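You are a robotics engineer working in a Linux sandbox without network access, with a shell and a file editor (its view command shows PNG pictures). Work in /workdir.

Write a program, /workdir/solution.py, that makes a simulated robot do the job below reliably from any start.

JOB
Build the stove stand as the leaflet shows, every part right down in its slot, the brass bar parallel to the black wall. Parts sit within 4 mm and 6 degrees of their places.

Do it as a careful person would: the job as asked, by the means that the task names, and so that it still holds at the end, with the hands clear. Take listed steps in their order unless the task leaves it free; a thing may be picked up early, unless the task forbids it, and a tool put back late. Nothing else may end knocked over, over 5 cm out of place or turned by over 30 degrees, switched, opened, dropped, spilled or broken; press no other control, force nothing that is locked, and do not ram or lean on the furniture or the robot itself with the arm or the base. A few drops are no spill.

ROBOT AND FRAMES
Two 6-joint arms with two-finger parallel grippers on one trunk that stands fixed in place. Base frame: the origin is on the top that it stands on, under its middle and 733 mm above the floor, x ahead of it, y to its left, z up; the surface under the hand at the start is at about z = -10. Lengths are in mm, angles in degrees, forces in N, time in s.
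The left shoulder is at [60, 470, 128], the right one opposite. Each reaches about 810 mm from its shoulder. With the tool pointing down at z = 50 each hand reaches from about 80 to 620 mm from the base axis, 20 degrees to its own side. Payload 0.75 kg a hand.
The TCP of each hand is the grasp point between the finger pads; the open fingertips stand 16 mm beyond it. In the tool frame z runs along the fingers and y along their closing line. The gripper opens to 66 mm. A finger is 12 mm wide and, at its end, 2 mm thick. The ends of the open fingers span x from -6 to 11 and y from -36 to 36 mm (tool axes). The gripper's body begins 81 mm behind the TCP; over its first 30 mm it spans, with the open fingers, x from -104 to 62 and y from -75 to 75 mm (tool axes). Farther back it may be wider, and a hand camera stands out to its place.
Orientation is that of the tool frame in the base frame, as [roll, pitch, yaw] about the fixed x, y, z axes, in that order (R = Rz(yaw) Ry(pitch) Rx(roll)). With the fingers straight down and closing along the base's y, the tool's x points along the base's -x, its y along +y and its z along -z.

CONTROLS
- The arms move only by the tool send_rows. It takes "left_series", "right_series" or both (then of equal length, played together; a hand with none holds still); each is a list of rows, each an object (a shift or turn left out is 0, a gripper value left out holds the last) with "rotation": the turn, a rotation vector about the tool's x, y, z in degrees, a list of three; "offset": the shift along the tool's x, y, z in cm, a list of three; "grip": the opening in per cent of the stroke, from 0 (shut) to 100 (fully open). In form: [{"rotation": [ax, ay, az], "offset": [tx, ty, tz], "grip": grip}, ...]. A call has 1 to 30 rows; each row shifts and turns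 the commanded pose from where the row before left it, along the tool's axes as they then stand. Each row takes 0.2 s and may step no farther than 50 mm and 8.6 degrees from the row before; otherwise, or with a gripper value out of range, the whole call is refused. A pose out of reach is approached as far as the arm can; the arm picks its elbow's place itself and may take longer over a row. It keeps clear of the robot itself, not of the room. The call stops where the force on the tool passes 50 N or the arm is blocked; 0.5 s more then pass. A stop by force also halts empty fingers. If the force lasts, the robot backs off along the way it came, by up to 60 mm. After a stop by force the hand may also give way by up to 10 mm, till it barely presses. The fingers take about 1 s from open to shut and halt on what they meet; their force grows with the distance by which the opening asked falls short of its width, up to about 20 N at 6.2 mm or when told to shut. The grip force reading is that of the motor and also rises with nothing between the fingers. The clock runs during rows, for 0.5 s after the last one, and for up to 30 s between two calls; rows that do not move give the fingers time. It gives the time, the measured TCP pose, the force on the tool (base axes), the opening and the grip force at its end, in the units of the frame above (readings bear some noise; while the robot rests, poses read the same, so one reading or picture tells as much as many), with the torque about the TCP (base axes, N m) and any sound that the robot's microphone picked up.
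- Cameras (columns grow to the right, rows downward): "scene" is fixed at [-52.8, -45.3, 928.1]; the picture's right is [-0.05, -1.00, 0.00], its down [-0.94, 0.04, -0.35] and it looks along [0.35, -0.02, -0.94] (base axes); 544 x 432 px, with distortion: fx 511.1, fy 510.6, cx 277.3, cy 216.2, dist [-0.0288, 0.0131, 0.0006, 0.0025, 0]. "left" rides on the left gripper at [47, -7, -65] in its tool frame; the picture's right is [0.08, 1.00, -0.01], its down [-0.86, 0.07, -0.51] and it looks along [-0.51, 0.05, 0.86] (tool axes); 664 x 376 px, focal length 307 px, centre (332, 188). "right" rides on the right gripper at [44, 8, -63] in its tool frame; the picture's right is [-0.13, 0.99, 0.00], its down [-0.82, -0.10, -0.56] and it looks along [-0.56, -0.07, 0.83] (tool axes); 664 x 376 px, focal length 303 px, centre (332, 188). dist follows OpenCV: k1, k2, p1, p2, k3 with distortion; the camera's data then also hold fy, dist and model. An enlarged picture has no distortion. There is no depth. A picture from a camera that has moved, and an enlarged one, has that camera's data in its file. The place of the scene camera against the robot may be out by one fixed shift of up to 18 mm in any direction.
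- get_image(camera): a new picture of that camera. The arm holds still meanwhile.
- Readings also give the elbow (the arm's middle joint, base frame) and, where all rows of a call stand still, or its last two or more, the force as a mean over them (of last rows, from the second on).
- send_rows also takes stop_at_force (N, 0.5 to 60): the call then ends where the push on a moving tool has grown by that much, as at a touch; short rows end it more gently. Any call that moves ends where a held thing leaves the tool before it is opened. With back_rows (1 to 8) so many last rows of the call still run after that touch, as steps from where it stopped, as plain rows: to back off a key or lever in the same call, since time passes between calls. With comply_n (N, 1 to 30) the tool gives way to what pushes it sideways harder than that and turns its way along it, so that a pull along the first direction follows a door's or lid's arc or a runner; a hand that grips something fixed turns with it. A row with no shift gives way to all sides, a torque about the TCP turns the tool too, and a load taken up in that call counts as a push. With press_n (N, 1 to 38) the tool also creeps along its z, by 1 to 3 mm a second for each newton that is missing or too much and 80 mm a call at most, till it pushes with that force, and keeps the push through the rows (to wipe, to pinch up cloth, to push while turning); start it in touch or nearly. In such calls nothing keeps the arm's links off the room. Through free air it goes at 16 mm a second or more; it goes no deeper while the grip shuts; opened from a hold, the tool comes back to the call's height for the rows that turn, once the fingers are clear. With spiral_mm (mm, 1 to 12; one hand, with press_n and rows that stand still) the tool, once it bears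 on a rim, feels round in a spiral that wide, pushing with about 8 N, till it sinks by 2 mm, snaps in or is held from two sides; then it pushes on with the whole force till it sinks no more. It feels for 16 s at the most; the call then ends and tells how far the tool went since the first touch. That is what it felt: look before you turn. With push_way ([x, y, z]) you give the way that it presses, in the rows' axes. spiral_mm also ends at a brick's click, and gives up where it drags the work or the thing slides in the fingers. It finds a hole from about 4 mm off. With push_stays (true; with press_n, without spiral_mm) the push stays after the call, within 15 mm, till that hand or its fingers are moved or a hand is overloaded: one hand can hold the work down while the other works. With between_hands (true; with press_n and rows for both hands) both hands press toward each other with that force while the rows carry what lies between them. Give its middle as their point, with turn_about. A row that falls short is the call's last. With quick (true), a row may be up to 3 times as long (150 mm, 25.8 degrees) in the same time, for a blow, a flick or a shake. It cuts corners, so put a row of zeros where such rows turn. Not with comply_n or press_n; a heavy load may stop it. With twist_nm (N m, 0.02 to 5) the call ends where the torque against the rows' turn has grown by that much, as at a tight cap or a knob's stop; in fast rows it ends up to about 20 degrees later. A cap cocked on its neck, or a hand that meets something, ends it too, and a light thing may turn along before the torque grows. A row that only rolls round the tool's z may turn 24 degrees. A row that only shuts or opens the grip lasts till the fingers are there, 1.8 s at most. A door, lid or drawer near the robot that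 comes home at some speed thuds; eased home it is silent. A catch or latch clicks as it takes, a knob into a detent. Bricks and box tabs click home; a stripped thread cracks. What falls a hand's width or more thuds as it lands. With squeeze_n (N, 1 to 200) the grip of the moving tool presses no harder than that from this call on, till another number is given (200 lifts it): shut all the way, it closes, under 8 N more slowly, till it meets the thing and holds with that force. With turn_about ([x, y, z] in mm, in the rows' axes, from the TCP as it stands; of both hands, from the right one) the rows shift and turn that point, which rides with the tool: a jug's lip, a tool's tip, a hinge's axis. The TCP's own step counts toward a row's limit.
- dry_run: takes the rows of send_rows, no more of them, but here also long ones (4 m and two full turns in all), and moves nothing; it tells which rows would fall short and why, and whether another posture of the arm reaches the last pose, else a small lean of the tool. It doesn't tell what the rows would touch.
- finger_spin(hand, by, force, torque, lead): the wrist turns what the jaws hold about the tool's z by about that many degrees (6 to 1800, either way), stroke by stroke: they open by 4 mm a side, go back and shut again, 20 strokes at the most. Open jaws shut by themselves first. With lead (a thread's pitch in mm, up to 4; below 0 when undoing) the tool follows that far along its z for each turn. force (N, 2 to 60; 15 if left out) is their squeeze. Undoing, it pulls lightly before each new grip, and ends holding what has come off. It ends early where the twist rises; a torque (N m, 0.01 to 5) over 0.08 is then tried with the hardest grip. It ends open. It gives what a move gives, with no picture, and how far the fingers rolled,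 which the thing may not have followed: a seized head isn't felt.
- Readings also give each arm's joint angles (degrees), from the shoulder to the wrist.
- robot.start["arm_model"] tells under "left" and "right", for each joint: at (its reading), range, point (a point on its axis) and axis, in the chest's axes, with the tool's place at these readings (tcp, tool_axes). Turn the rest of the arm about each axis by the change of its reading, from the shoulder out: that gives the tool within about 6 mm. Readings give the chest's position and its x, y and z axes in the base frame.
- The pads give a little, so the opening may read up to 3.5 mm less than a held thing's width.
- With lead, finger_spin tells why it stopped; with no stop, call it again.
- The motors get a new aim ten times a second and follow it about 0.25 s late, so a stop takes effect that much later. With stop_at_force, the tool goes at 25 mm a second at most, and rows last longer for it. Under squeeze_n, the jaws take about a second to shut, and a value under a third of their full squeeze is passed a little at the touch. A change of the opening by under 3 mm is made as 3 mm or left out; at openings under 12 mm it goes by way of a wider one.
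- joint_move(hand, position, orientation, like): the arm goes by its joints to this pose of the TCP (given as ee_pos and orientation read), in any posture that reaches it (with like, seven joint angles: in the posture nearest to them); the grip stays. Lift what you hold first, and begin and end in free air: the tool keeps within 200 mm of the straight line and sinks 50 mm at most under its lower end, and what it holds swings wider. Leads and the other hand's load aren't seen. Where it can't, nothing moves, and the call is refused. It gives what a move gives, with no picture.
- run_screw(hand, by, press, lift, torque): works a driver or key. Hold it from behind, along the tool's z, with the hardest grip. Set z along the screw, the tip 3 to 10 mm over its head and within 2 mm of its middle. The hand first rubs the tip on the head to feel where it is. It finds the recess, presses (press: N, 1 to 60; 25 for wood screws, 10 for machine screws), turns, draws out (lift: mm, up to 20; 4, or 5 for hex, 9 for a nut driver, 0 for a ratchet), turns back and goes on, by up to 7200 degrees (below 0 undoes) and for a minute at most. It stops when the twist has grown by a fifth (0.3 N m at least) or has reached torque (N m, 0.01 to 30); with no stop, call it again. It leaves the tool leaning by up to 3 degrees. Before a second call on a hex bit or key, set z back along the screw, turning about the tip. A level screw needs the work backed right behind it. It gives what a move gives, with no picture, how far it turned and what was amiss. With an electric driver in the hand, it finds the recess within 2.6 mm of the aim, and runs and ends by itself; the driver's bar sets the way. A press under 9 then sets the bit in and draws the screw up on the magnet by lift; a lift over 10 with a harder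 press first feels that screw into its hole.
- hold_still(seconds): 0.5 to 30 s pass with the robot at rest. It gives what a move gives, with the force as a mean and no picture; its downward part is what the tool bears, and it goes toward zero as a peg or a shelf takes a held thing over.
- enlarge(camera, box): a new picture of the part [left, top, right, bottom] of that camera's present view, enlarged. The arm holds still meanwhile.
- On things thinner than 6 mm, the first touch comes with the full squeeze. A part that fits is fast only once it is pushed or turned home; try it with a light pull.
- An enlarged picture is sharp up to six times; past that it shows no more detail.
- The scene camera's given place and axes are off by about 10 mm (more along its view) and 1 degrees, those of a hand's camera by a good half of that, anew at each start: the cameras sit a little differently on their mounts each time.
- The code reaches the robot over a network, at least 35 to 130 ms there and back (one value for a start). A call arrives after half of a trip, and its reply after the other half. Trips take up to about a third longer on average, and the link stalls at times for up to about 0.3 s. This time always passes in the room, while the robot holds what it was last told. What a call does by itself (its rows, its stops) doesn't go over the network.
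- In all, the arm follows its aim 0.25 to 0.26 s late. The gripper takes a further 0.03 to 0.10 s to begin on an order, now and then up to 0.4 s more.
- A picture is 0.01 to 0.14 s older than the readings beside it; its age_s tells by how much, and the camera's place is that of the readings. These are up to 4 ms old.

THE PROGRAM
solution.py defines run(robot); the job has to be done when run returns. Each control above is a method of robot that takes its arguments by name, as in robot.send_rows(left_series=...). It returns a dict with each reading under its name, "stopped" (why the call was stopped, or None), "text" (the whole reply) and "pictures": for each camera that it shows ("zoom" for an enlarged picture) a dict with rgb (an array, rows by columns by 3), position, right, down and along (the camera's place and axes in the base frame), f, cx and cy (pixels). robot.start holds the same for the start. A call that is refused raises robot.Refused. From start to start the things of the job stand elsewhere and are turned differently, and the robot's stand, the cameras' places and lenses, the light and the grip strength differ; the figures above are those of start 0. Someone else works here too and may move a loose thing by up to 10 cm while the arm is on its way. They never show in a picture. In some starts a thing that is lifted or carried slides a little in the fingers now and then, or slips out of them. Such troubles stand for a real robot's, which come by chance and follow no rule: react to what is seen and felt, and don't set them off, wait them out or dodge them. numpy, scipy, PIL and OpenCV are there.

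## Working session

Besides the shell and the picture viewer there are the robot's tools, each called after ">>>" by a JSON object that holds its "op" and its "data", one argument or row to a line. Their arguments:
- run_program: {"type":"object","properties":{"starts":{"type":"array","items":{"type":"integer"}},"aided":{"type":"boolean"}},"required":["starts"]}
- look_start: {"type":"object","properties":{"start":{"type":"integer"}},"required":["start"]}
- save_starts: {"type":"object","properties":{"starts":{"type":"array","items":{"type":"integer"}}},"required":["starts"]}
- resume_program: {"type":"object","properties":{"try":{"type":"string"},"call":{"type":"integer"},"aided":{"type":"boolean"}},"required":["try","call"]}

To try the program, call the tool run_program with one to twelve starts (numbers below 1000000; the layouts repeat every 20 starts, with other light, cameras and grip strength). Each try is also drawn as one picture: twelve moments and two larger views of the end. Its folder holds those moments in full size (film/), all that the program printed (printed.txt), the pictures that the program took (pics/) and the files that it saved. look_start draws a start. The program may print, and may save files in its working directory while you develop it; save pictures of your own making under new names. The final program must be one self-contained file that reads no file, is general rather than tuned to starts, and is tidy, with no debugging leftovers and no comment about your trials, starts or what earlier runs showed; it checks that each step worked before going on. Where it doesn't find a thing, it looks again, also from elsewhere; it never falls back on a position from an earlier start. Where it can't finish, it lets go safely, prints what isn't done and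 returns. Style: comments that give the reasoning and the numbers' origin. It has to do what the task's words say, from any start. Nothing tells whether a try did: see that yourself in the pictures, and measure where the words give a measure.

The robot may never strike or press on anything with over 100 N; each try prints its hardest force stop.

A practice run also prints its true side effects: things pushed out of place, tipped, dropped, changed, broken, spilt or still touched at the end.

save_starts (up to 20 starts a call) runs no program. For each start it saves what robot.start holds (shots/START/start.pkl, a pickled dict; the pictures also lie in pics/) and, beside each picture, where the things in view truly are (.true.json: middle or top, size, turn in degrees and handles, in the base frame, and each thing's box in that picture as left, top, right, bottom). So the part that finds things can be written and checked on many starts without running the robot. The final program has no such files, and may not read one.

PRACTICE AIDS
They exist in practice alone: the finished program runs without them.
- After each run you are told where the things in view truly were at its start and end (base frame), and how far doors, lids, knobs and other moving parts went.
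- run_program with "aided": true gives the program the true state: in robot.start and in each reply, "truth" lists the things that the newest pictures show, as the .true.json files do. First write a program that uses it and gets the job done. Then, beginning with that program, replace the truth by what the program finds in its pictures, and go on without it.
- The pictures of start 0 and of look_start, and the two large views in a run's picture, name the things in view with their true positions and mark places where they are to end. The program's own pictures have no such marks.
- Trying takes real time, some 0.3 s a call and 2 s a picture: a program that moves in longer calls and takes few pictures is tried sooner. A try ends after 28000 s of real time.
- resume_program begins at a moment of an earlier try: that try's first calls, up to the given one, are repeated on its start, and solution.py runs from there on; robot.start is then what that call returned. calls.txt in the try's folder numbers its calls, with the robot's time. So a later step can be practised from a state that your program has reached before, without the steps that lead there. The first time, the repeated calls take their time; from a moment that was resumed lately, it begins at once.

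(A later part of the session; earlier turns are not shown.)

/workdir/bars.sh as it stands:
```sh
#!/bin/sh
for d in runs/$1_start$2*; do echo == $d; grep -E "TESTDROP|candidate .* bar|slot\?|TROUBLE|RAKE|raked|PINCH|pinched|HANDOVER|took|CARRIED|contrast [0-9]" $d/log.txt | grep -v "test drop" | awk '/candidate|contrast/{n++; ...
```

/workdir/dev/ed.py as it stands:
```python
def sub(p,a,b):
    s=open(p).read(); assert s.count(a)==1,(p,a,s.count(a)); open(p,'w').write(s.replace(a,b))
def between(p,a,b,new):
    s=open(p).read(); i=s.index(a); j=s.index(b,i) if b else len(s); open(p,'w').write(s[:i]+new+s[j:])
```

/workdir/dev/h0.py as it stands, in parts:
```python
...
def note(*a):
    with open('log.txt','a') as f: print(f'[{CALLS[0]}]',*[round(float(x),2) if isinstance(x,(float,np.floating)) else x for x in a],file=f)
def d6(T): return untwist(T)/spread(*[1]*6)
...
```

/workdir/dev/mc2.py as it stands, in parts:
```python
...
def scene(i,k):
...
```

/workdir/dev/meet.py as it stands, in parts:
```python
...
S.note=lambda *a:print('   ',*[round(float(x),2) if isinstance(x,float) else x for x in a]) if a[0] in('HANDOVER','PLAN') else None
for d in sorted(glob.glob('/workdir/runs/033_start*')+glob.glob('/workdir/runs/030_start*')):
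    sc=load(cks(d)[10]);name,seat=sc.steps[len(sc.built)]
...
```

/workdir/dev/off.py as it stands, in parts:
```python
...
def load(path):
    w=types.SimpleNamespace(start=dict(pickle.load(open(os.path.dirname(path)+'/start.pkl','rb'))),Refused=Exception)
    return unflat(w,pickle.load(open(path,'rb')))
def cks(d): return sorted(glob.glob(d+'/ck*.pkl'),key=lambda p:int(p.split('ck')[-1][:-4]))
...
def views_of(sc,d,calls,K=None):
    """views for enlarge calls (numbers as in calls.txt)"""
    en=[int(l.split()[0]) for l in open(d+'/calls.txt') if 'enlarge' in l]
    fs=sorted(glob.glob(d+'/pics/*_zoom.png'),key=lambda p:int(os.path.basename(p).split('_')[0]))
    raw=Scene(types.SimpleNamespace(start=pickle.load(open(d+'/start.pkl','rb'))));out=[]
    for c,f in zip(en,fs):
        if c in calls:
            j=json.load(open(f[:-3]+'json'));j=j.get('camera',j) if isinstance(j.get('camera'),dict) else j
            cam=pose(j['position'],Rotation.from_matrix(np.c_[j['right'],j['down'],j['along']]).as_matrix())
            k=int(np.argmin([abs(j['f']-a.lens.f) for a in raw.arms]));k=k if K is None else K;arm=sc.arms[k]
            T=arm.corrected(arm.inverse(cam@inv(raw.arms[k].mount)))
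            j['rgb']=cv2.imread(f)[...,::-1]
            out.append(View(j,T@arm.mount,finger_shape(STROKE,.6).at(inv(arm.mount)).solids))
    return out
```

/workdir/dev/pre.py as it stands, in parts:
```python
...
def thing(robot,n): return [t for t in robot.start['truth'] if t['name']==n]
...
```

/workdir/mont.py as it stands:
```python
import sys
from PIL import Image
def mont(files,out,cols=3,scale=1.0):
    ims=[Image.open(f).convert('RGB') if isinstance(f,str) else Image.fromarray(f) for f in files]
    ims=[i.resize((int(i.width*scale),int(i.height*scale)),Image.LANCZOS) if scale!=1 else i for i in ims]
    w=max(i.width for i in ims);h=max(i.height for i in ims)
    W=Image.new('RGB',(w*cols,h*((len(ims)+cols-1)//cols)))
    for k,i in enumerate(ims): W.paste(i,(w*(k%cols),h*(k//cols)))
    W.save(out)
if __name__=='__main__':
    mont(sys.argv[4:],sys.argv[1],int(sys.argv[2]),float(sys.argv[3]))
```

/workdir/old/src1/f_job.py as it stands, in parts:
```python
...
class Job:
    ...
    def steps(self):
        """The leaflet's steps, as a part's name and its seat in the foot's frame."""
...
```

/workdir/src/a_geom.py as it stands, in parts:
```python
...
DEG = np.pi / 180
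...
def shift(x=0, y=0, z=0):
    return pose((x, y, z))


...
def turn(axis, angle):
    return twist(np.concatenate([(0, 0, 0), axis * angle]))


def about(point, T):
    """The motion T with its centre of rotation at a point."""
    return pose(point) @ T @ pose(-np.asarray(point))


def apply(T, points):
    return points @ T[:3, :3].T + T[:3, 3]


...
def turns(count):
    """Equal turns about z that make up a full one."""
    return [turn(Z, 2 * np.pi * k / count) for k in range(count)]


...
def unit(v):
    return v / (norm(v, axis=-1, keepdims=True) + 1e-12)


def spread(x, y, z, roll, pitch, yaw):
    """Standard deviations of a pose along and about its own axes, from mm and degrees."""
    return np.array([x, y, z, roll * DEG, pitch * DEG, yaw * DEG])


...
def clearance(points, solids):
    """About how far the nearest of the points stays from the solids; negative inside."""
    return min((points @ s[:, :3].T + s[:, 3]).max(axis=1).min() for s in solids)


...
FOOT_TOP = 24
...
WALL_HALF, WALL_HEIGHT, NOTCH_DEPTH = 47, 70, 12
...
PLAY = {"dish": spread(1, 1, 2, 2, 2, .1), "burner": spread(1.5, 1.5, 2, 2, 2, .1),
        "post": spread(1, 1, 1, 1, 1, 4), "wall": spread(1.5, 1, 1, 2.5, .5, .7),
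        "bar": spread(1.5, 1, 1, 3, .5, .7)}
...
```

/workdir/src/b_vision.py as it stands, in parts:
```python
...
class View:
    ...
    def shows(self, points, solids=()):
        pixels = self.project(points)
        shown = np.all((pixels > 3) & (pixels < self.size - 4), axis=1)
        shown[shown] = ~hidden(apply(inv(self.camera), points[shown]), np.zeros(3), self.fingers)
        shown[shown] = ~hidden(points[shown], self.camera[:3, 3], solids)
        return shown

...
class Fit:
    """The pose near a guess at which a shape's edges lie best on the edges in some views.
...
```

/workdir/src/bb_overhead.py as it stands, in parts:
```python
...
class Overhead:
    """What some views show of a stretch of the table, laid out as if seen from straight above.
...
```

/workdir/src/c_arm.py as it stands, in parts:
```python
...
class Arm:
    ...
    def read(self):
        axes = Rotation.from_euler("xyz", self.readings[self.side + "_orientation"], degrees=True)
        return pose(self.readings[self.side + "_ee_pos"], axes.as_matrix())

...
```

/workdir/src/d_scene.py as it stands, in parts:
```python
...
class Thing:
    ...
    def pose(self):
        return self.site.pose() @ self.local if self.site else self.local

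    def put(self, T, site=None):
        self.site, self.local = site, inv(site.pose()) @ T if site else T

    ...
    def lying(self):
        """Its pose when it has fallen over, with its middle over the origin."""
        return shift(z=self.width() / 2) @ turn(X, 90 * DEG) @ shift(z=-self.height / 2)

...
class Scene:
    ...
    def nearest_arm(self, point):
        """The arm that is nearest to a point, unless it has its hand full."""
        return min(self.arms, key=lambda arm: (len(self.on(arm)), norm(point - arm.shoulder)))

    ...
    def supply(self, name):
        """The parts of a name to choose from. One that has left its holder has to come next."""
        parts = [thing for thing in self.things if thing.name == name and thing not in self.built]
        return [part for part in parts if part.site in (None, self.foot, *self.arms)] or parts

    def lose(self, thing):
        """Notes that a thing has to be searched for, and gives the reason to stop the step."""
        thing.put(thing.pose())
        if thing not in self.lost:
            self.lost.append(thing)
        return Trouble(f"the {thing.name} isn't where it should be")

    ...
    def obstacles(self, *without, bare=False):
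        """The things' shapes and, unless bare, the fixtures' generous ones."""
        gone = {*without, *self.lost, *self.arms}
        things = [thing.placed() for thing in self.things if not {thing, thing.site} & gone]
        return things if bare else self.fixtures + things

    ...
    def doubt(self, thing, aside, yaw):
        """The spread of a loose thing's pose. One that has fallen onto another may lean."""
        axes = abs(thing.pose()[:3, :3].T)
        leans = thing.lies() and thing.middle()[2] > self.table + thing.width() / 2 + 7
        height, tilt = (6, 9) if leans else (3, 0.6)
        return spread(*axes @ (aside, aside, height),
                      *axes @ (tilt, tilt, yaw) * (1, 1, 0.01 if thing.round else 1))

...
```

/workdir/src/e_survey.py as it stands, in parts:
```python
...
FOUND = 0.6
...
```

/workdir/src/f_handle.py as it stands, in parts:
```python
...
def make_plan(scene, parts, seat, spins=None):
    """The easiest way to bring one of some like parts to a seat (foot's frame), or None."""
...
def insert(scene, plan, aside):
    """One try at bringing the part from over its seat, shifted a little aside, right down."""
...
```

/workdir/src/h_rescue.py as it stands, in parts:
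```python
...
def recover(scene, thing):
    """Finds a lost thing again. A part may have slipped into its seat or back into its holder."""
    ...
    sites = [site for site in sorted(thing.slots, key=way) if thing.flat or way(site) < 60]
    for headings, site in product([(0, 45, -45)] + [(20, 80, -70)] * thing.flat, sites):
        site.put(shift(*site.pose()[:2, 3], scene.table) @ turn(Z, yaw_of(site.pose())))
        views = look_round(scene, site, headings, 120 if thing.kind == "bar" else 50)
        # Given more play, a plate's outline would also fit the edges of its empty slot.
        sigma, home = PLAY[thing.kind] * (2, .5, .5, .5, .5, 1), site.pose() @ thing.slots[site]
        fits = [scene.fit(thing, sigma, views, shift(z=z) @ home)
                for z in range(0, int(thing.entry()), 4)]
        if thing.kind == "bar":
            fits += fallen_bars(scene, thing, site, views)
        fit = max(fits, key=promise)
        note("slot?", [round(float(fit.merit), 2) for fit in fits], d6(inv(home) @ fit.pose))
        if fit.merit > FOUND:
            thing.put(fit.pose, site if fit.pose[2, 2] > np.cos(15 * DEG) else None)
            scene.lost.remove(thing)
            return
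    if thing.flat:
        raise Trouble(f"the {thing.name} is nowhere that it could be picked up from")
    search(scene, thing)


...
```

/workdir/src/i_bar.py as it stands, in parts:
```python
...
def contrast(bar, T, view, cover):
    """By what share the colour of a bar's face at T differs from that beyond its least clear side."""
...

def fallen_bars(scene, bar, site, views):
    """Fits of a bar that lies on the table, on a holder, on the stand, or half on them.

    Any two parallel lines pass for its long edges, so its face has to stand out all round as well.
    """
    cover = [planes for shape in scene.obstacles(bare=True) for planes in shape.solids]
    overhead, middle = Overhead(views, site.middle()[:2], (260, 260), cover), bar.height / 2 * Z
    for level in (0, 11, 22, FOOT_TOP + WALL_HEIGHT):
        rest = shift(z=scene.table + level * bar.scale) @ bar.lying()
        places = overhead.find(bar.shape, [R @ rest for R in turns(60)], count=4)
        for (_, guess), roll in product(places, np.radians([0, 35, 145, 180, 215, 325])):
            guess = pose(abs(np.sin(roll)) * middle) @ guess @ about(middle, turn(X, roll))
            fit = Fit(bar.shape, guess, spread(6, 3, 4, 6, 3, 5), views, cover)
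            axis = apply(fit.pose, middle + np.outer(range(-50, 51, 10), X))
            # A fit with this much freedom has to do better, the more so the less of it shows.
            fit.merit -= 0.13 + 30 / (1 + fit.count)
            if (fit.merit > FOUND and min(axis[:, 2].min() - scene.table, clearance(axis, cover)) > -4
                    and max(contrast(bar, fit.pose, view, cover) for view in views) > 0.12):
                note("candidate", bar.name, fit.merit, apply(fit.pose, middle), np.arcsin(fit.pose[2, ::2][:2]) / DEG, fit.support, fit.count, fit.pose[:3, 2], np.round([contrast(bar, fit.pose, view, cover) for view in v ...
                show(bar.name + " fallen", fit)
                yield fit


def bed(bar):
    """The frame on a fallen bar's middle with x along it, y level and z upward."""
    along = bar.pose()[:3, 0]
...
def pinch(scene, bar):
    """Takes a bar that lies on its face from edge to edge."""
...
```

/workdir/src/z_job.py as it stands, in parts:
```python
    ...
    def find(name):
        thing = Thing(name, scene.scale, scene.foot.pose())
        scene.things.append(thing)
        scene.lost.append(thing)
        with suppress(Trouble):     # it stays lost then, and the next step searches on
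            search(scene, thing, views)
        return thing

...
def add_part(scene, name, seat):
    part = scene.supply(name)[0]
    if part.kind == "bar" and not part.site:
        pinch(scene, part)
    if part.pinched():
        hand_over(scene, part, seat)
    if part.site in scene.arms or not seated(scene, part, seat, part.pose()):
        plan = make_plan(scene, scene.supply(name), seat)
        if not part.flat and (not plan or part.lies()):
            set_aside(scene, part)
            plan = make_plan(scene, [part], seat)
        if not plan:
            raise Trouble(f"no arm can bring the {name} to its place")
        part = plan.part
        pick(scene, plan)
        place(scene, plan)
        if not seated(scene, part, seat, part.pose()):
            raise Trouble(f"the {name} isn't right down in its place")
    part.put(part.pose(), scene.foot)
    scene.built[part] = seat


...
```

View /tmp/m.png

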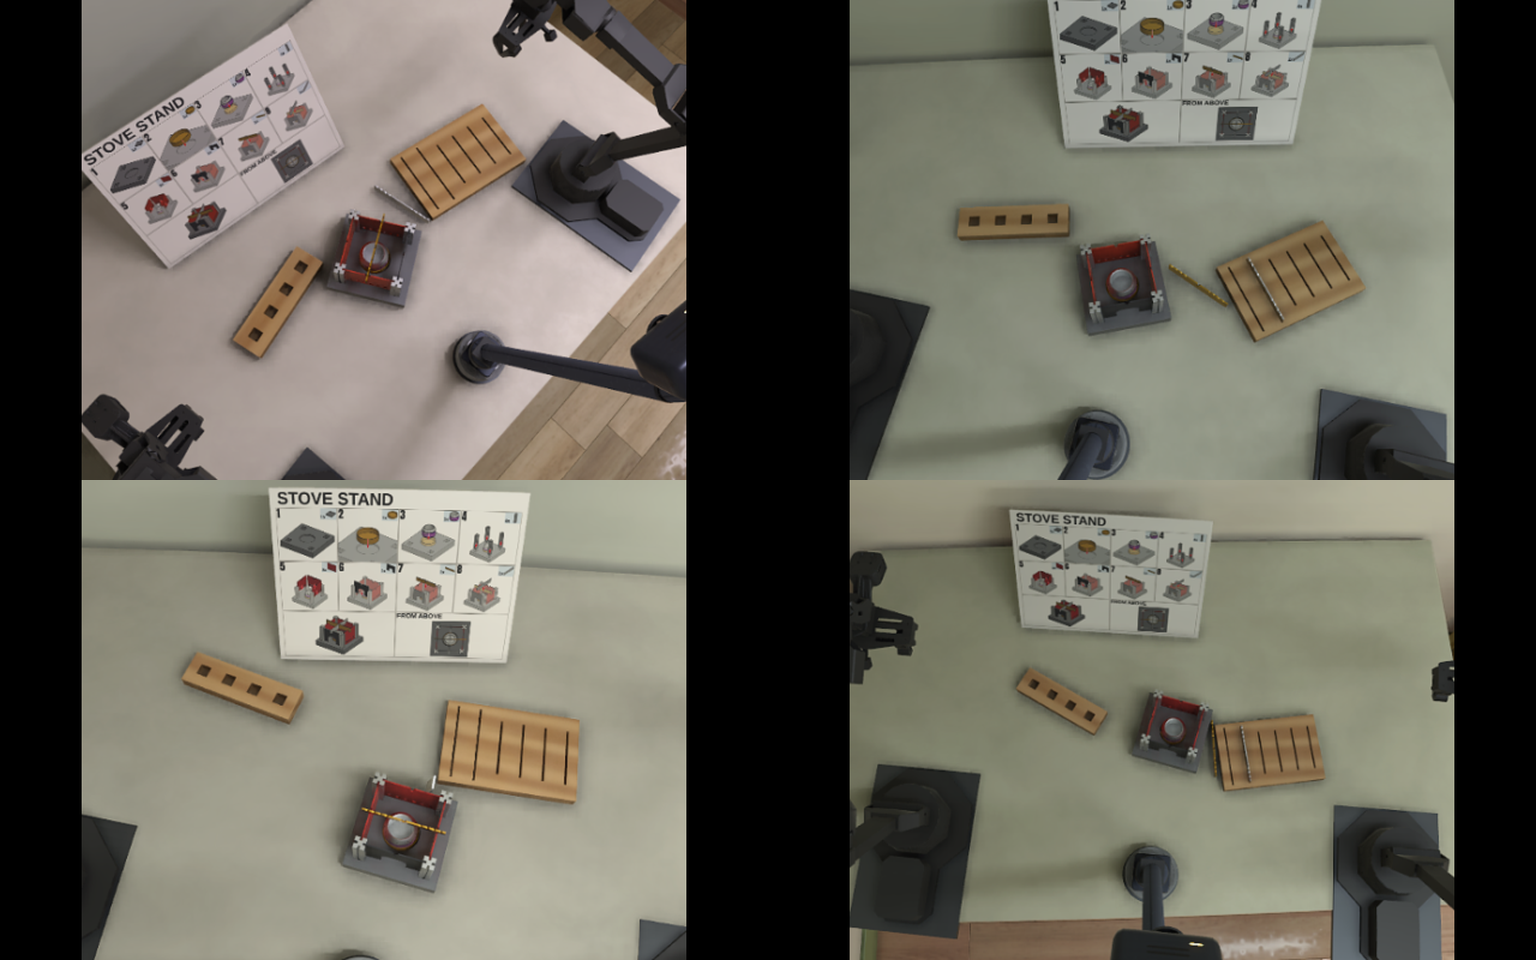

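```bash
cd /workdir && python3 - <<'E'
import sys; sys.path.insert(0,'dev')
from ed import *
between('src/i_bar.py','def fallen_bars(','                note("candidate"','''def fallen_bars(scene, bar, site, views):
    """Fits of a bar that has come to rest on the table, a holder or the stand, or half on them.

    Any two parallel lines pass for its long edges, so its face has to stand out all round as well.
    """
    cover = [planes for shape in scene.obstacles(bare=True) for planes in shape.solids]
    overhead, middle = Overhead(views, site.middle()[:2], (260, 260), cover), bar.height / 2 * Z
    # On its edge or on its face: the height, and the rolls about its length to try from there.
    postures = [(np.eye(4), level, (0, 20, -20)) for level in (0, 20)]
    postures += [(bar.lying(), level, (0, 35, 145, 180, 215, 325))
                 for level in (0, 11, 22, FOOT_TOP + WALL_HEIGHT)]
    for posture, level, rolls in postures:
        rest = shift(z=scene.table + level * bar.scale) @ posture
        places = overhead.find(bar.shape, [R @ rest for R in turns(60)], count=4)
        for (_, guess), roll in product(places, np.radians(rolls)):
            lift = abs(np.sin(roll) * posture[2, 1]) * middle
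            fit = Fit(bar.shape, pose(lift) @ guess @ about(middle, turn(X, roll)),
                      spread(6, 3, 4, 6, 3, 5), views, cover)
            # A fit with this much freedom has to do better, the more so the less of it shows.
            fit.merit -= 0.13 + 30 / (1 + fit.count)
            above = apply(fit.pose, middle + np.outer(range(-50, 51, 10), X)) + 5 * Z
            free = min(above[:, 2].min() - scene.table, clearance(above, cover)) > 1
            if (free and fit.merit > FOUND
                    and max(contrast(bar, fit.pose, view, cover) for view in views) > 0.12):
''')
between('src/h_rescue.py','        if thing.kind == "bar":\n            fits +=','            scene.lost.remove','''        strays = list(fallen_bars(scene, thing, site, views)) if thing.kind == "bar" else []
        fit = max(fits + strays, key=promise)
        note("slot?", [round(float(fit.merit), 2) for fit in fits + strays], d6(inv(home) @ fit.pose))
        if fit.merit > FOUND:
            thing.put(fit.pose, None if fit in strays else site)
''')
sub('src/z_job.py','''    if part.kind == "bar" and not part.site:
        pinch(scene, part)
''','''    if part.kind == "bar" and not part.site:
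        if part.pose()[2, 2] < np.cos(20 * DEG) or not make_plan(scene, [part], seat):
            pinch(scene, part)
''')
E
./mk.sh dev/h0.py; cat > dev/replay.py <<'E'
from off import *
class Out(Exception): pass
for d in sys.argv[1:]:
    d='/workdir/runs/'+d;en=[int(l.split()[0]) for l in open(d+'/calls.txt') if 'enlarge' in l]
    ends=[int(l.split(']')[0][1:]) for l in open(d+'/log.txt') if 'slot?' in l];C=cks(d);n=0
    for p,q in zip(C,C[1:]+['ck9999.pkl']):
        sc=load(p)
        if not sc.lost or sc.lost[-1].kind!='bar': continue
        n+=1
        if n>3: break
        a,b=[int(x.split('ck')[-1][:-4]) for x in (p,q)];t=sc.lost[-1]
        groups=[[c for c in en if c<=e][-3:] for e in ends if a<e<=b]
        def cr(sc,th,h,m=None):
            if not groups: raise Out
            return views_of(sc,d,groups.pop(0),sc.arms.index(sc.nearest_arm(th.middle())))
        S.circle_round=cr;L=[];S.note=lambda *a:L.append(a[1]) if a[0]=='slot?' else None;t0=time.time()
        try: recover(sc,t);r=(t.site and t.site.name,t.middle().round(),'up %.2f'%t.pose()[2,2])
        except (Out,Trouble): r=('none',)
        print(d[-11:],a,t.name,*r,len(L),L[-1:],round(time.time()-t0),flush=True)
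E
cd dev; (python3 replay.py 034_start{61,66,78,67,64,74} > /tmp/r1.txt 2>&1 &); python3 replay.py 033_start{63,60,69,68} 034_start{62,69}; sleep 20; cat /tmp/r1.txt
```

```text
2256 solution.py
033_start63 421 brass bar none 4 [[0.22, 0.21, 0.23]] 52
033_start63 453 brass bar none 4 [[0.21, 0.23, 0.23]] 55
033_start63 485 brass bar none 4 [[0.22, 0.23, 0.23]] 52
033_start60 436 brass bar plate holder [ 404. -254.   14.] up 1.00 1 [[0.8, 0.72, 0.65, 0.67]] 15
033_start60 456 brass bar plate holder [ 404. -254.   14.] up 1.00 1 [[0.81, 0.72, 0.67, 0.64]] 15
033_start60 513 steel bar plate holder [ 395. -284.   12.] up 1.00 1 [[0.9, 0.71, 0.62, 0.68]] 15
033_start69 429 brass bar plate holder [ 269. -154.   26.] up 1.00 1 [[0.68, 0.71, 0.67, 0.66]] 14
033_start69 451 brass bar plate holder [ 269. -153.   23.] up 1.00 1 [[0.71, 0.7, 0.67]] 15
033_start69 503 steel bar None [ 282. -203.   23.] up -0.00 1 [[0.74, 0.58, 0.55, 0.76, 0.66, 0.69, 0.65]] 15
033_start68 554 brass bar plate holder [377. -71.  22.] up 1.00 1 [[0.8, 0.76, 0.73]] 16
033_start68 581 brass bar plate holder [377. -71.  21.] up 1.00 1 [[0.81, 0.75, 0.74]] 17
033_start68 605 brass bar None [380. -62.  20.] up -0.02 1 [[0.61, 0.46, 0.52, 0.63, 0.65, 0.7]] 16
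034_start62 409 brass bar plate holder [ 219. -145.   29.] up 1.00 1 [[0.4, 0.42, 0.65]] 14
034_start62 433 brass bar plate holder [ 218. -149.   28.] up 1.00 1 [[0.39, 0.49, 0.7]] 14
034_start62 486 steel bar None [ 256. -100.    5.] up -0.61 1 [[0.24, 0.29, 0.24, 0.66]] 14
034_start69 412 brass bar None [ 264. -136.   19.] up 0.05 1 [[0.76, 0.59, 0.66, 0.8, 0.67, 0.71, 0.71]] 14
034_start69 487 steel bar None [ 267. -109.    2.] up -0.01 1 [[0.34, 0.32, 0.34, 0.73, 0.62, 0.62, 0.62, 0.7]] 13
034_start69 506 steel bar plate holder [ 277. -185.   20.] up 1.00 1 [[0.82, 0.6, 0.59, 0.61, 0.63, 0.67, 0.8, 0.64, 0.7, 0.72, 0.74, 0.66, 0.63]] 15
034_start61 536 brass bar None [ 313. -276.   16.] up -0.05 3 [[0.52, 0.48, 0.49, 0.55, 0.68]] 37
034_start61 629 steel bar None [ 333. -167.    4.] up 0.99 2 [[0.13, 0.11, 0.14, 0.36, 0.72, 0.69, 0.68, 0.61]] 26
034_start61 662 steel bar None [ 332. -167.    4.] up 0.99 2 [[0.12, 0.16, 0.16, 0.37, 0.71, 0.68, 0.66, 0.6]] 26
034_start66 412 brass bar None [ 304. -118.    7.] up 1.00 1 [[0.29, 0.32, 0.38, 0.68, 0.66]] 13
034_start66 444 brass bar None [ 304. -118.    7.] up 1.00 1 [[0.31, 0.31, 0.32, 0.67, 0.65]] 13
034_start66 476 brass bar None [ 304. -118.    6.] up 1.00 1 [[0.29, 0.36, 0.34, 0.67, 0.61]] 13
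034_start78 460 brass bar None [ 258. -109.    8.] up 1.00 1 [[0.24, 0.24, 0.18, 0.64]] 14
034_start78 499 brass bar None [ 258. -109.    8.] up 1.00 2 [[0.23, 0.2, 0.19, 0.64]] 27
034_start78 532 brass bar plate holder [ 242. -141.   24.] up 1.00 3 [[0.42, 0.64, 0.61]] 41
034_start67 409 brass bar plate holder [ 407. -130.   24.] up 1.00 1 [[0.79, 0.79, 0.71]] 16
034_start67 461 steel bar plate holder [ 410. -172.   24.] up 1.00 1 [[0.94, 0.79, 0.71]] 16
034_start64 404 brass bar None [ 330. -143.   17.] up 0.11 1 [[0.59, 0.59, 0.7, 0.68, 0.68, 0.61, 0.73, 0.66]] 14
034_start64 426 brass bar plate holder [ 334. -155.   23.] up 1.00 1 [[0.75, 0.72, 0.77, 0.74, 0.77, 0.72, 0.69, 0.61]] 15
034_start64 445 brass bar plate holder [ 337. -150.   15.] up 1.00 1 [[0.78, 0.75, 0.8, 0.68, 0.69, 0.72, 0.63, 0.73, 0.65, 0.62]] 15
034_start74 441 brass bar plate holder [ 269. -359.   27.] up 1.00 1 [[0.66, 0.67, 0.74, 0.66, 0.69, 0.61]] 16
034_start74 462 brass bar None [ 274. -298.   -3.] up 0.02 1 [[0.66, 0.7, 0.76, 0.73, 0.69, 0.65, 0.71]] 16
034_start74 536 steel bar None [ 257. -412.   18.] up 0.00 1 [[0.33, 0.39, 0.49, 0.8, 0.68, 0.66, 0.69]] 15
```

```bash
cd /workdir && for d in runs/02[1-9]_start* runs/03[0-4]_start*; do [ -f $d/log.txt ] && awk -v d=$(basename $d) '/PLAN /{p=$3" "$4} / shut /{s=$1} /REPLY.*left the tool/{print d,p,"shut",s,"at",$1,$7} /TROUBLE.*show in the fingers/{print d,p,"noshow",s,$1}' $d/log.txt; done; cat dev/grips.py
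```

```text
021_start60 black wall noshow [405] [409]
021_start60 black wall noshow [405] [413]
021_start60 black wall noshow [405] [417]
021_start60 black wall noshow [405] [421]
021_start72 post left shut [157] at [158] 7
021_start74 black wall noshow [400] [404]
021_start74 black wall noshow [400] [408]
021_start74 black wall noshow [400] [412]
021_start74 black wall noshow [400] [416]
025_start70 dish left shut [90] at [91] 5
026_start82 brass bar shut [401] at [402] 7
026_start89 brass bar shut [396] at [398] 7
031_start123 brass bar shut [442] at [444] 6
031_start124 steel bar shut [429] at [430] 7
031_start131 dish left shut [93] at [102] 8
032_start63 brass bar noshow [114] [176]
033_start68 brass bar shut [596] at [597] 7
033_start69 post left shut [156] at [157] 7
033_start78 post left shut [229] at [230] 7
034_start62 brass bar shut [424] at [425] 6
034_start69 dish right shut [92] at [97] 7
034_start72 dish left shut [93] at [96] 6
import sys,glob,re,numpy as np
num=lambda s:np.array(re.findall(r'-?\d+\.?\d*(?:e[-+]?\d+)?',s),float)
for r in sys.argv[1:]:
  for f in sorted(glob.glob(f'/workdir/runs/{r}_*/log.txt')):
    n=f.split('/')[-2][9:];seen=0
    for l in open(f):
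        c=l.split()[0]
        if 'PLAN' in l: seen=0
        if ' grip ' in l:
            v=num(l.split(']',1)[1])[:6]
            if not seen and (abs(v[2])>6 or abs(v[0])>5 or abs(v[4])>4): print(n,c,'slide',l.split()[2],v.round(1));seen=1
        if 'seated?' in l:
            v=num(l.split(']',1)[1])
            if 2.8<np.linalg.norm(v[:3])<30: print(n,l.strip())
        if 'home?' in l:
            v=num(l.split(']',1)[1])
            if v[0]<max(.42,v[1]-.15): print(n,l.strip())
```

```bash
cd /workdir/dev && cat > hold.py <<'E'
from off import *
for d in sorted(glob.glob('/workdir/runs/03[0134]_start*')+glob.glob('/workdir/runs/02[68]_start*')):
    P=np.array([[t[2][:2,3] for t in pickle.load(open(p,'rb'))['things'][1:3]] for p in cks(d)])
    if not len(P): continue
    D=norm(P-P[0],axis=2)
    for k in (0,1):
        if D[:,k].max()>17: print(d[-11:],('plate','post')[k],D[:,k].round().astype(int))
E
python3 hold.py
```

```text
31_start128 post [ 0  0  0 17 17 17 18 18 18 18 18 18]
```

```bash
cd /workdir && grep -E "plate holder \[|TESTDROP|PINCH|touch" runs/034_start61/log.txt | sed -n '10,42p' | cut -c1-110; echo; grep -E "plate holder \[|TESTDROP|PINCH|touch|RAKE|raked|pinched" runs/034_start69/log.txt | sed -n '14,60p' | cut -c1-110
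```

```text
[72]     plate holder [-0.16 -0.41 -0.28  0.04 -0.09  0.08] sup 0.94 131
[74]     plate holder [-0.95 -1.3  -0.83 -0.15  0.23  0.14] sup 0.89 168
[76]     plate holder [ 5.37  1.43  2.95 -0.28 -0.68 -0.11] sup 0.94 209
[374]     plate holder [-1.64 -1.66 -1.67  0.06  0.37  0.36] sup 0.87 139
[419]     plate holder [ 0.27 -1.09 -0.08 -0.24  0.1  -0.04] sup 0.9 142
[453]     plate holder [ 0.   -0.44  0.26 -0.07 -0.05  0.03] sup 0.9 155
[483]     plate holder [ 0.3  -0.66  0.49 -0.   -0.15  0.07] sup 0.84 121
[520]     plate holder [ 0.43 -0.96 -1.57 -0.3  -1.06  0.28] sup 0.94 101
[528] TESTDROP [ 346.48 -264.34  144.67]
[538]     plate holder [-0.55  3.55 -1.17  0.81  0.08 -0.69] sup 0.9 172
[540]     plate holder [-1.95  1.93 -1.85  0.63  0.17 -0.72] sup 0.98 236
[542]     plate holder [ 3.89  3.88  2.2   0.4  -0.6  -0.84] sup 0.98 239
[552]     plate holder [-1.95  3.57 -0.92  0.92 -0.21 -0.7 ] sup 0.99 253
[554]     plate holder [-1.91  2.19 -1.48  0.66  0.07 -0.71] sup 0.97 230
[557]     plate holder [ 0.49  0.37  0.75  0.3   0.02 -0.58] sup 0.99 266
[557] PINCH right [-14.6   0.   16. ] 0.4
[569] touch [ 0.32  0.23  3.36 -0.54 -0.74 -0.34] [-2.  -0.8 12.3]
[614]     plate holder [ 5.19 -0.16 -1.95 -0.03  0.31 -0.7 ] sup 0.97 64
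[621] TESTDROP [339.92 -86.54 169.95]
[639]     plate holder [-3.72  2.39 -1.16  0.91 -0.06 -0.52] sup 1.0 139
[641]     plate holder [-3.63  1.41 -1.87  0.6   0.19 -0.5 ] sup 0.98 182
[643]     plate holder [ 2.19  3.42  2.22  0.38 -0.66 -0.7 ] sup 1.0 223
[653]     plate holder [-3.06  3.41 -0.83  0.93 -0.32 -0.44] sup 0.99 198
[655]     plate holder [-3.73  1.72 -1.93  0.67  0.22 -0.45] sup 0.99 185
[658]     plate holder [-1.18 -0.21  0.57  0.29  0.06 -0.4 ] sup 1.0 191
[672]     plate holder [-3.51  2.65 -1.08  0.92 -0.03 -0.52] sup 1.0 139
[674]     plate holder [-3.66  1.73 -1.75  0.64  0.18 -0.52] sup 0.98 191
[676]     plate holder [ 1.88  3.04  1.97  0.37 -0.6  -0.68] sup 1.0 194
[686]     plate holder [-3.43  3.19 -1.05  0.91 -0.29 -0.47] sup 0.99 200
[688]     plate holder [-3.77  2.03 -1.39  0.69  0.17 -0.47] sup 0.99 184
[691]     plate holder [-1.12 -0.46  0.62  0.25  0.08 -0.4 ] sup 0.99 189
[705]     plate holder [-3.52  2.58 -1.35  0.87 -0.1  -0.52] sup 1.0 137
[707]     plate holder [-3.9   1.56 -1.67  0.65  0.18 -0.52] sup 0.99 187

[295]     plate holder [ 0.29  0.5   0.26 -0.23 -0.13 -0.1 ] sup 0.88 348
[324]     plate holder [-0.12 -0.08 -0.3   0.26 -0.24 -0.33] sup 0.92 298
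[366]     plate holder [ 1.19  0.17  0.43 -0.13 -0.13  0.14] sup 0.87 216
[397]     plate holder [ 0.89  0.08 -0.37  0.2  -0.06 -0.13] sup 0.9 133
[404] TESTDROP [ 288.96 -150.55  145.25]
[414]     plate holder [ 0.29 -0.61  0.01  0.22  0.24  0.23] sup 0.9 324
[416]     plate holder [ 0.27 -2.2  -0.33 -0.36 -0.03  0.15] sup 0.86 214
[418]     plate holder [ 0.12 -0.83  0.09 -0.21  0.04  0.17] sup 0.86 215
[418] PINCH right [11.25  0.   16.  ] 0.31
[427] touch [-0.8   1.01  0.5  -0.15  0.08 -0.01] [-0.7 -0.1 12.2]
[428] pinched 19.2 20.17 [ 0.3 -0.5 14.4]
[472]     plate holder [-3.3   1.94 -0.84  0.   -0.22 -0.16] sup 1.0 106
[479] TESTDROP [257.11 -40.81 161.07]
[494] RAKE right [11.24 16.54  0.  ] 0.36
[503] touch [-1.17 -2.86 -2.07  0.54 -0.42  0.06] [-0.3 -2.4 12.5]
[504] raked [-0.11 -1.09 -2.47  0.53 -0.68  0.28] [-4.5 -7.1 14.5]
[508]     plate holder [-0.79 -0.7  -0.09  0.15  0.4   0.07] sup 0.99 301
[510]     plate holder [-1.91 -2.01  0.12 -0.23  0.16 -0.  ] sup 1.0 192
[512]     plate holder [-0.75 -0.79  0.35 -0.3  -0.02  0.  ] sup 0.99 191
[512] PINCH right [-11.25   0.    16.  ] 0.3
[525] touch [-0.71  0.27  9.64 -0.16 -0.25 -0.18] [-1.7 -1.7 15.3]
[526] pinched 0.0 20.17 [-1.5 -3.1 13. ]
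[533]     plate holder [-11.59   1.7   -0.38   0.2    0.33  -0.13] sup 0.96 290
[535]     plate holder [-12.42   0.03  -0.17  -0.12   0.15  -0.24] sup 0.99 190
[537]     plate holder [-12.07   1.46   0.03  -0.15   0.02  -0.28] sup 1.0 192
[537] RAKE right [11.16 16.6  -0.  ] 0.35
[546] touch [-1.32 -2.7  -1.93  0.42 -0.37 -0.02] [-0.5 -1.7 12.5]
[547] raked [ 0.04 -0.87 -2.2   0.41 -0.63  0.21] [-5.1 -6.2 13.1]
[551]     plate holder [-11.38   1.76  -0.35   0.23   0.46  -0.08] sup 0.97 295
[553]     plate holder [-12.61  -0.03   0.09  -0.18   0.23  -0.22] sup 1.0 192
[555]     plate holder [-11.85   1.7    0.13  -0.2    0.06  -0.23] sup 0.99 191
[555] PINCH right [-11.25   0.    16.  ] 0.3
[564] touch [-1.35 -0.01  0.17 -0.29 -0.28 -0.23] [-2.3 -1.9 15.8]
[565] pinched 0.0 20.17 [ 0.2 -2.8 12.5]
[572]     plate holder [-10.48   4.62  -1.05   0.47  -0.09  -0.74] sup 0.74 225
[574]     plate holder [-6.98  2.3  -0.19 -0.09  0.08 -0.6 ] sup 0.74 142
[576]     plate holder [-9.34  3.92 -0.3   0.09  0.02 -0.59] sup 0.79 152
[576] PINCH right [35.5  0.  16. ] 1.56
[586] touch [-1.18  1.02  1.85 -0.19 -0.38 -0.11] [-0.5  0.7 12.1]
[587] pinched 19.2 20.17 [-2.1 -2.4 14.4]
```

```bash
cd /workdir && grep -E "slot\?|near" runs/034_start69/log.txt | tail -18 | cut -c1-170; python3 mont.py /tmp/m.png 3 0.75 $(ls runs/034_start69/ov/0[5]*near0.jpg) $(ls runs/034_start69/ov/0494*fallen*.jpg)  runs/034_start69/ov/0512*fallen0.jpg
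```

```text
[112] slot? [0.83, 0.75] [ 0.76  0.4  -0.44 -0.67 -1.1  -0.  ]
[418] slot? [0.75, 0.58, 0.65, 0.62, 0.8, 0.72, 0.7, 0.68] [ -2.21   6.84   7.8    5.69 121.75 128.26]
[421]     near [ 0.4  -0.58 -1.54  0.5  -0.14 -0.74] sup 0.93 245
[494] slot? [0.34, 0.34, 0.33, 0.73, 0.62, 0.62, 0.62, 0.7] [  39.35 -122.37  -72.64    3.23 -126.55 -125.52]
[497]     near [ 0.34 -1.68  0.2  -1.15 -0.04  0.33] sup 0.89 248
[512] slot? [0.81, 0.63, 0.59, 0.8, 0.62, 0.7, 0.71, 0.74, 0.6, 0.66, 0.68] [-0.89 -0.72 -1.17  4.92  0.02  0.09]
[515]     near [-1.32  2.01  7.28 -4.22  1.29 -0.35] sup 0.9 272
[537] slot? [0.79, 0.57, 0.61, 0.79, 0.64, 0.72, 0.7] [  15.29   66.54  -10.86   -1.16 -117.87 -135.88]
[540]     near [-2.7  -0.99 12.92  7.33 -0.59 -0.64] sup 0.83 233
[555] slot? [0.79, 0.57, 0.58, 0.72, 0.63, 0.69, 0.66, 0.64] [-1.25 -0.87 -1.27  5.23  0.04  0.06]
[558]     near [-3.05  9.3  -2.64 -2.06  0.23 -0.31] sup 0.62 182
[576] slot? [0.03, 0.17, 0.2, 0.61] [ 25.46  88.52 -14.71 -74.92   0.22  -2.12]
[579]     near [ 6.23 -2.17  5.02 -6.39  0.1   1.08] sup 0.8 136
```

View /tmp/m.png

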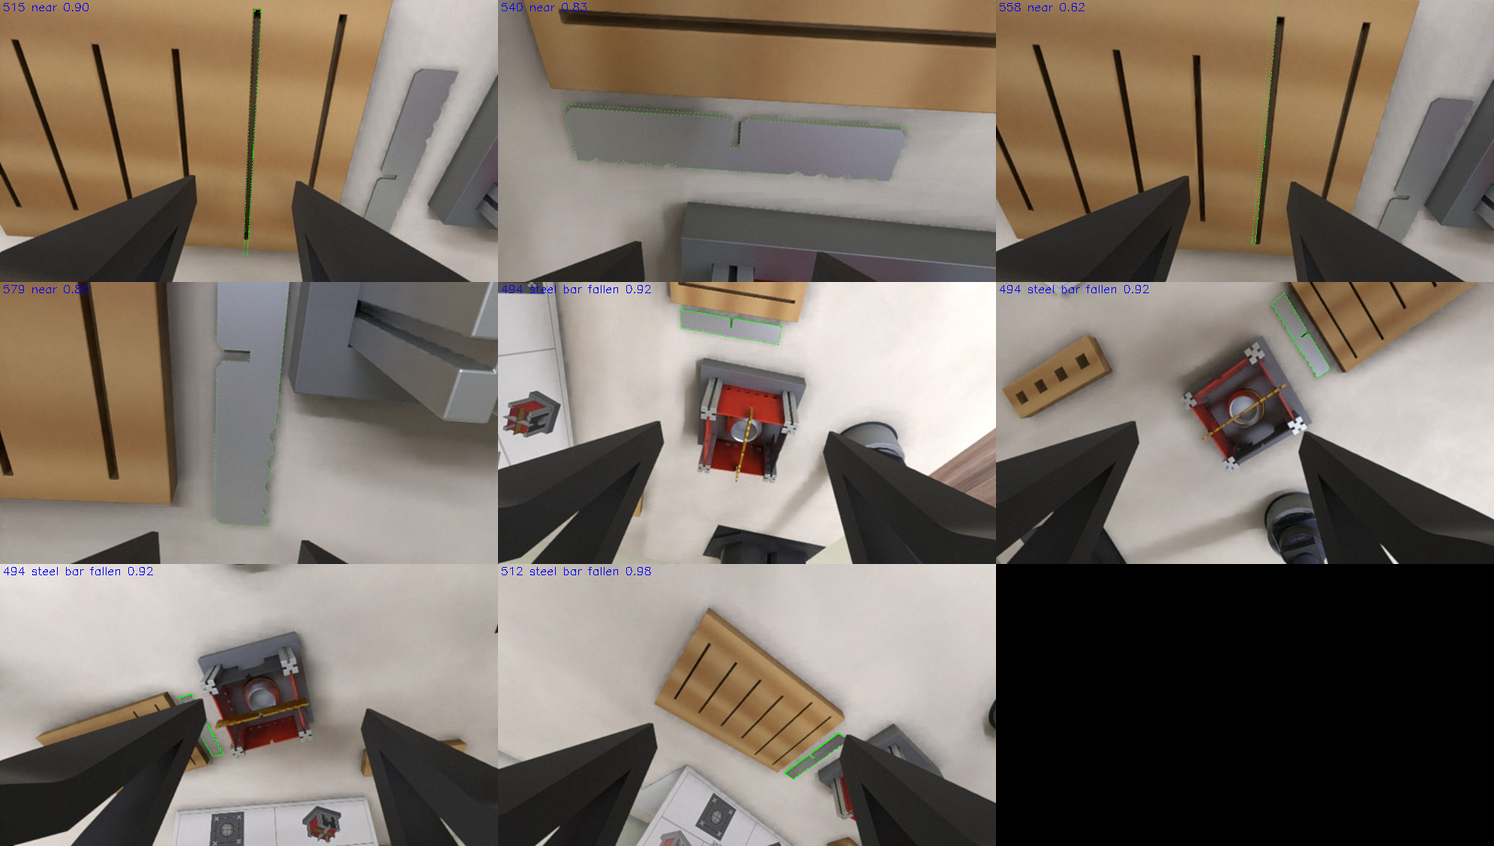

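```bash
cd /workdir/dev && cat > slotc.py <<'E'
from off import *
for d in sorted(glob.glob('/workdir/runs/03[34]_start*')):
    L=open(d+'/log.txt').read().split('\n');C=cks(d);cn=[int(x.split('ck')[-1][:-4]) for x in C];n=0
    hc=[int(l.split(']')[0][1:]) for l in L if 'plate holder [' in l]
    for l in L:
        if 'slot?' not in l: continue
        e=int(l.split(']')[0][1:])
        if e not in hc: continue
        n+=1
        if n>4: break
        sc=load([p for p,c in zip(C,cn) if c<e][-1]);t=sc.supply(sc.steps[len(sc.built)][0])[0];sc.lose(t);h=sc.things[1]
        if t.kind!='bar': continue
        vs=views_of(sc,d,[c for c in hc if c<=e][-3:],1)
        for v in vs:
            f=sc.fit(h,sc.doubt(h,5,1.5),[v]);v.camera=h.pose()@inv(f.pose)@v.camera
        f=max((sc.fit(t,PLAY['bar']*(2,.5,.5,.5,.5,1),vs,shift(z=z)@h.pose()@t.slots[h]) for z in (0,4,8)),key=lambda f:f.merit)
        if f.merit<.55: continue
        cover=[p for s in sc.obstacles(bare=True) for p in s.solids]
        sl=np.array([abs(unit(v.camera[:3,3]-f.pose[:3,3])@f.pose[:3,1]) for v in vs]);o=np.argsort(-sl)
        print(d[-11:],e,t.name,round(f.merit,2),round((f.pose-h.pose()@t.slots[h])[2,3]),sl[o],np.array([contrast(t,shift(z=5)@f.pose,v,cover) for v in vs])[o])
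E
python3 slotc.py
```

```text
033_start60 442 brass bar 0.8 2 [0.77 0.56 0.12] [1.39 1.35 0.27]
033_start60 462 brass bar 0.81 1 [0.78 0.57 0.12] [1.37 1.38 0.24]
033_start60 519 steel bar 0.9 0 [0.75 0.52 0.04] [0.25 0.23 0.04]
033_start62 437 brass bar 0.57 5 [0.74 0.73 0.02] [0.03 0.02 0.04]
033_start63 441 brass bar 0.56 4 [0.73 0.61 0.04] [0.04 0.04 0.21]
033_start65 424 brass bar 0.75 -1 [0.35 0.21 0.1 ] [0.43 0.88 0.27]
033_start68 560 brass bar 0.8 0 [0.68 0.5  0.13] [1.45 1.25 0.28]
033_start68 587 brass bar 0.81 0 [0.68 0.49 0.13] [1.41 1.24 0.25]
033_start68 611 brass bar 0.62 -2 [0.62 0.43 0.07] [0.42 0.29 0.61]
033_start69 435 brass bar 0.71 4 [0.46 0.27 0.21] [1.45 0.76 0.43]
033_start69 457 brass bar 0.71 0 [0.49 0.31 0.26] [1.87 1.06 0.75]
033_start69 509 steel bar 0.74 -1 [0.35 0.14 0.08] [0.31 0.55 0.31]
033_start70 406 brass bar 0.67 7 [0.77 0.65 0.62] [0.13 0.12 0.05]
034_start62 415 brass bar 0.66 9 [0.66 0.43 0.05] [0.95 0.56 0.04]
034_start62 439 brass bar 0.71 8 [0.69 0.47 0.1 ] [1.25 0.69 0.04]
034_start64 410 brass bar 0.69 8 [0.22 0.19 0.18] [0.08 0.06 0.05]
034_start64 432 brass bar 0.77 8 [0.26 0.23 0.23] [0.18 0.21 0.17]
034_start64 451 brass bar 0.79 0 [0.29 0.26 0.21] [0.44 0.25 0.12]
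034_start65 425 brass bar 0.69 -1 [0.36 0.22 0.11] [0.2  0.79 0.37]
034_start65 442 brass bar 0.68 -1 [0.38 0.23 0.12] [0.11 0.59 0.57]
034_start65 540 steel bar 0.8 8 [0.3  0.15 0.03] [0.08 0.05 0.07]
034_start67 415 brass bar 0.8 3 [0.51 0.32 0.12] [1.14 0.67 0.17]
034_start67 467 steel bar 0.92 0 [0.43 0.22 0.01] [0.26 0.1  0.01]
034_start68 573 steel bar 0.56 7 [0.61 0.4  0.01] [0.03 0.05 0.06]
034_start69 418 brass bar 0.76 -1 [0.4  0.2  0.14] [0.37 0.59 0.43]
034_start69 512 steel bar 0.81 -1 [0.35 0.13 0.08] [0.39 0.56 0.21]
034_start69 537 steel bar 0.8 -1 [0.37 0.16 0.1 ] [0.3  0.64 0.35]
034_start69 555 steel bar 0.79 -1 [0.37 0.16 0.1 ] [0.33 0.66 0.32]
034_start70 405 brass bar 0.57 7 [0.78 0.66 0.63] [0.11 0.12 0.05]
034_start72 460 brass bar 0.58 0 [0.39 0.28 0.17] [0.24 0.61 0.87]
034_start72 481 brass bar 0.62 -1 [0.4  0.26 0.15] [0.2  0.7  0.87]
034_start74 448 brass bar 0.75 7 [0.76 0.72 0.01] [0.13 0.09 0.02]
034_start74 469 brass bar 0.76 7 [0.76 0.72 0.01] [0.13 0.04 0.03]
034_start78 472 brass bar 0.56 -2 [0.45 0.32 0.07] [0.13 0.29 0.33]
034_start78 485 brass bar 0.64 4 [0.73 0.68 0.03] [0.04 0.11 0.04]
034_start78 518 brass bar 0.62 4 [0.72 0.68 0.03] [0.01 0.12 0.05]
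```

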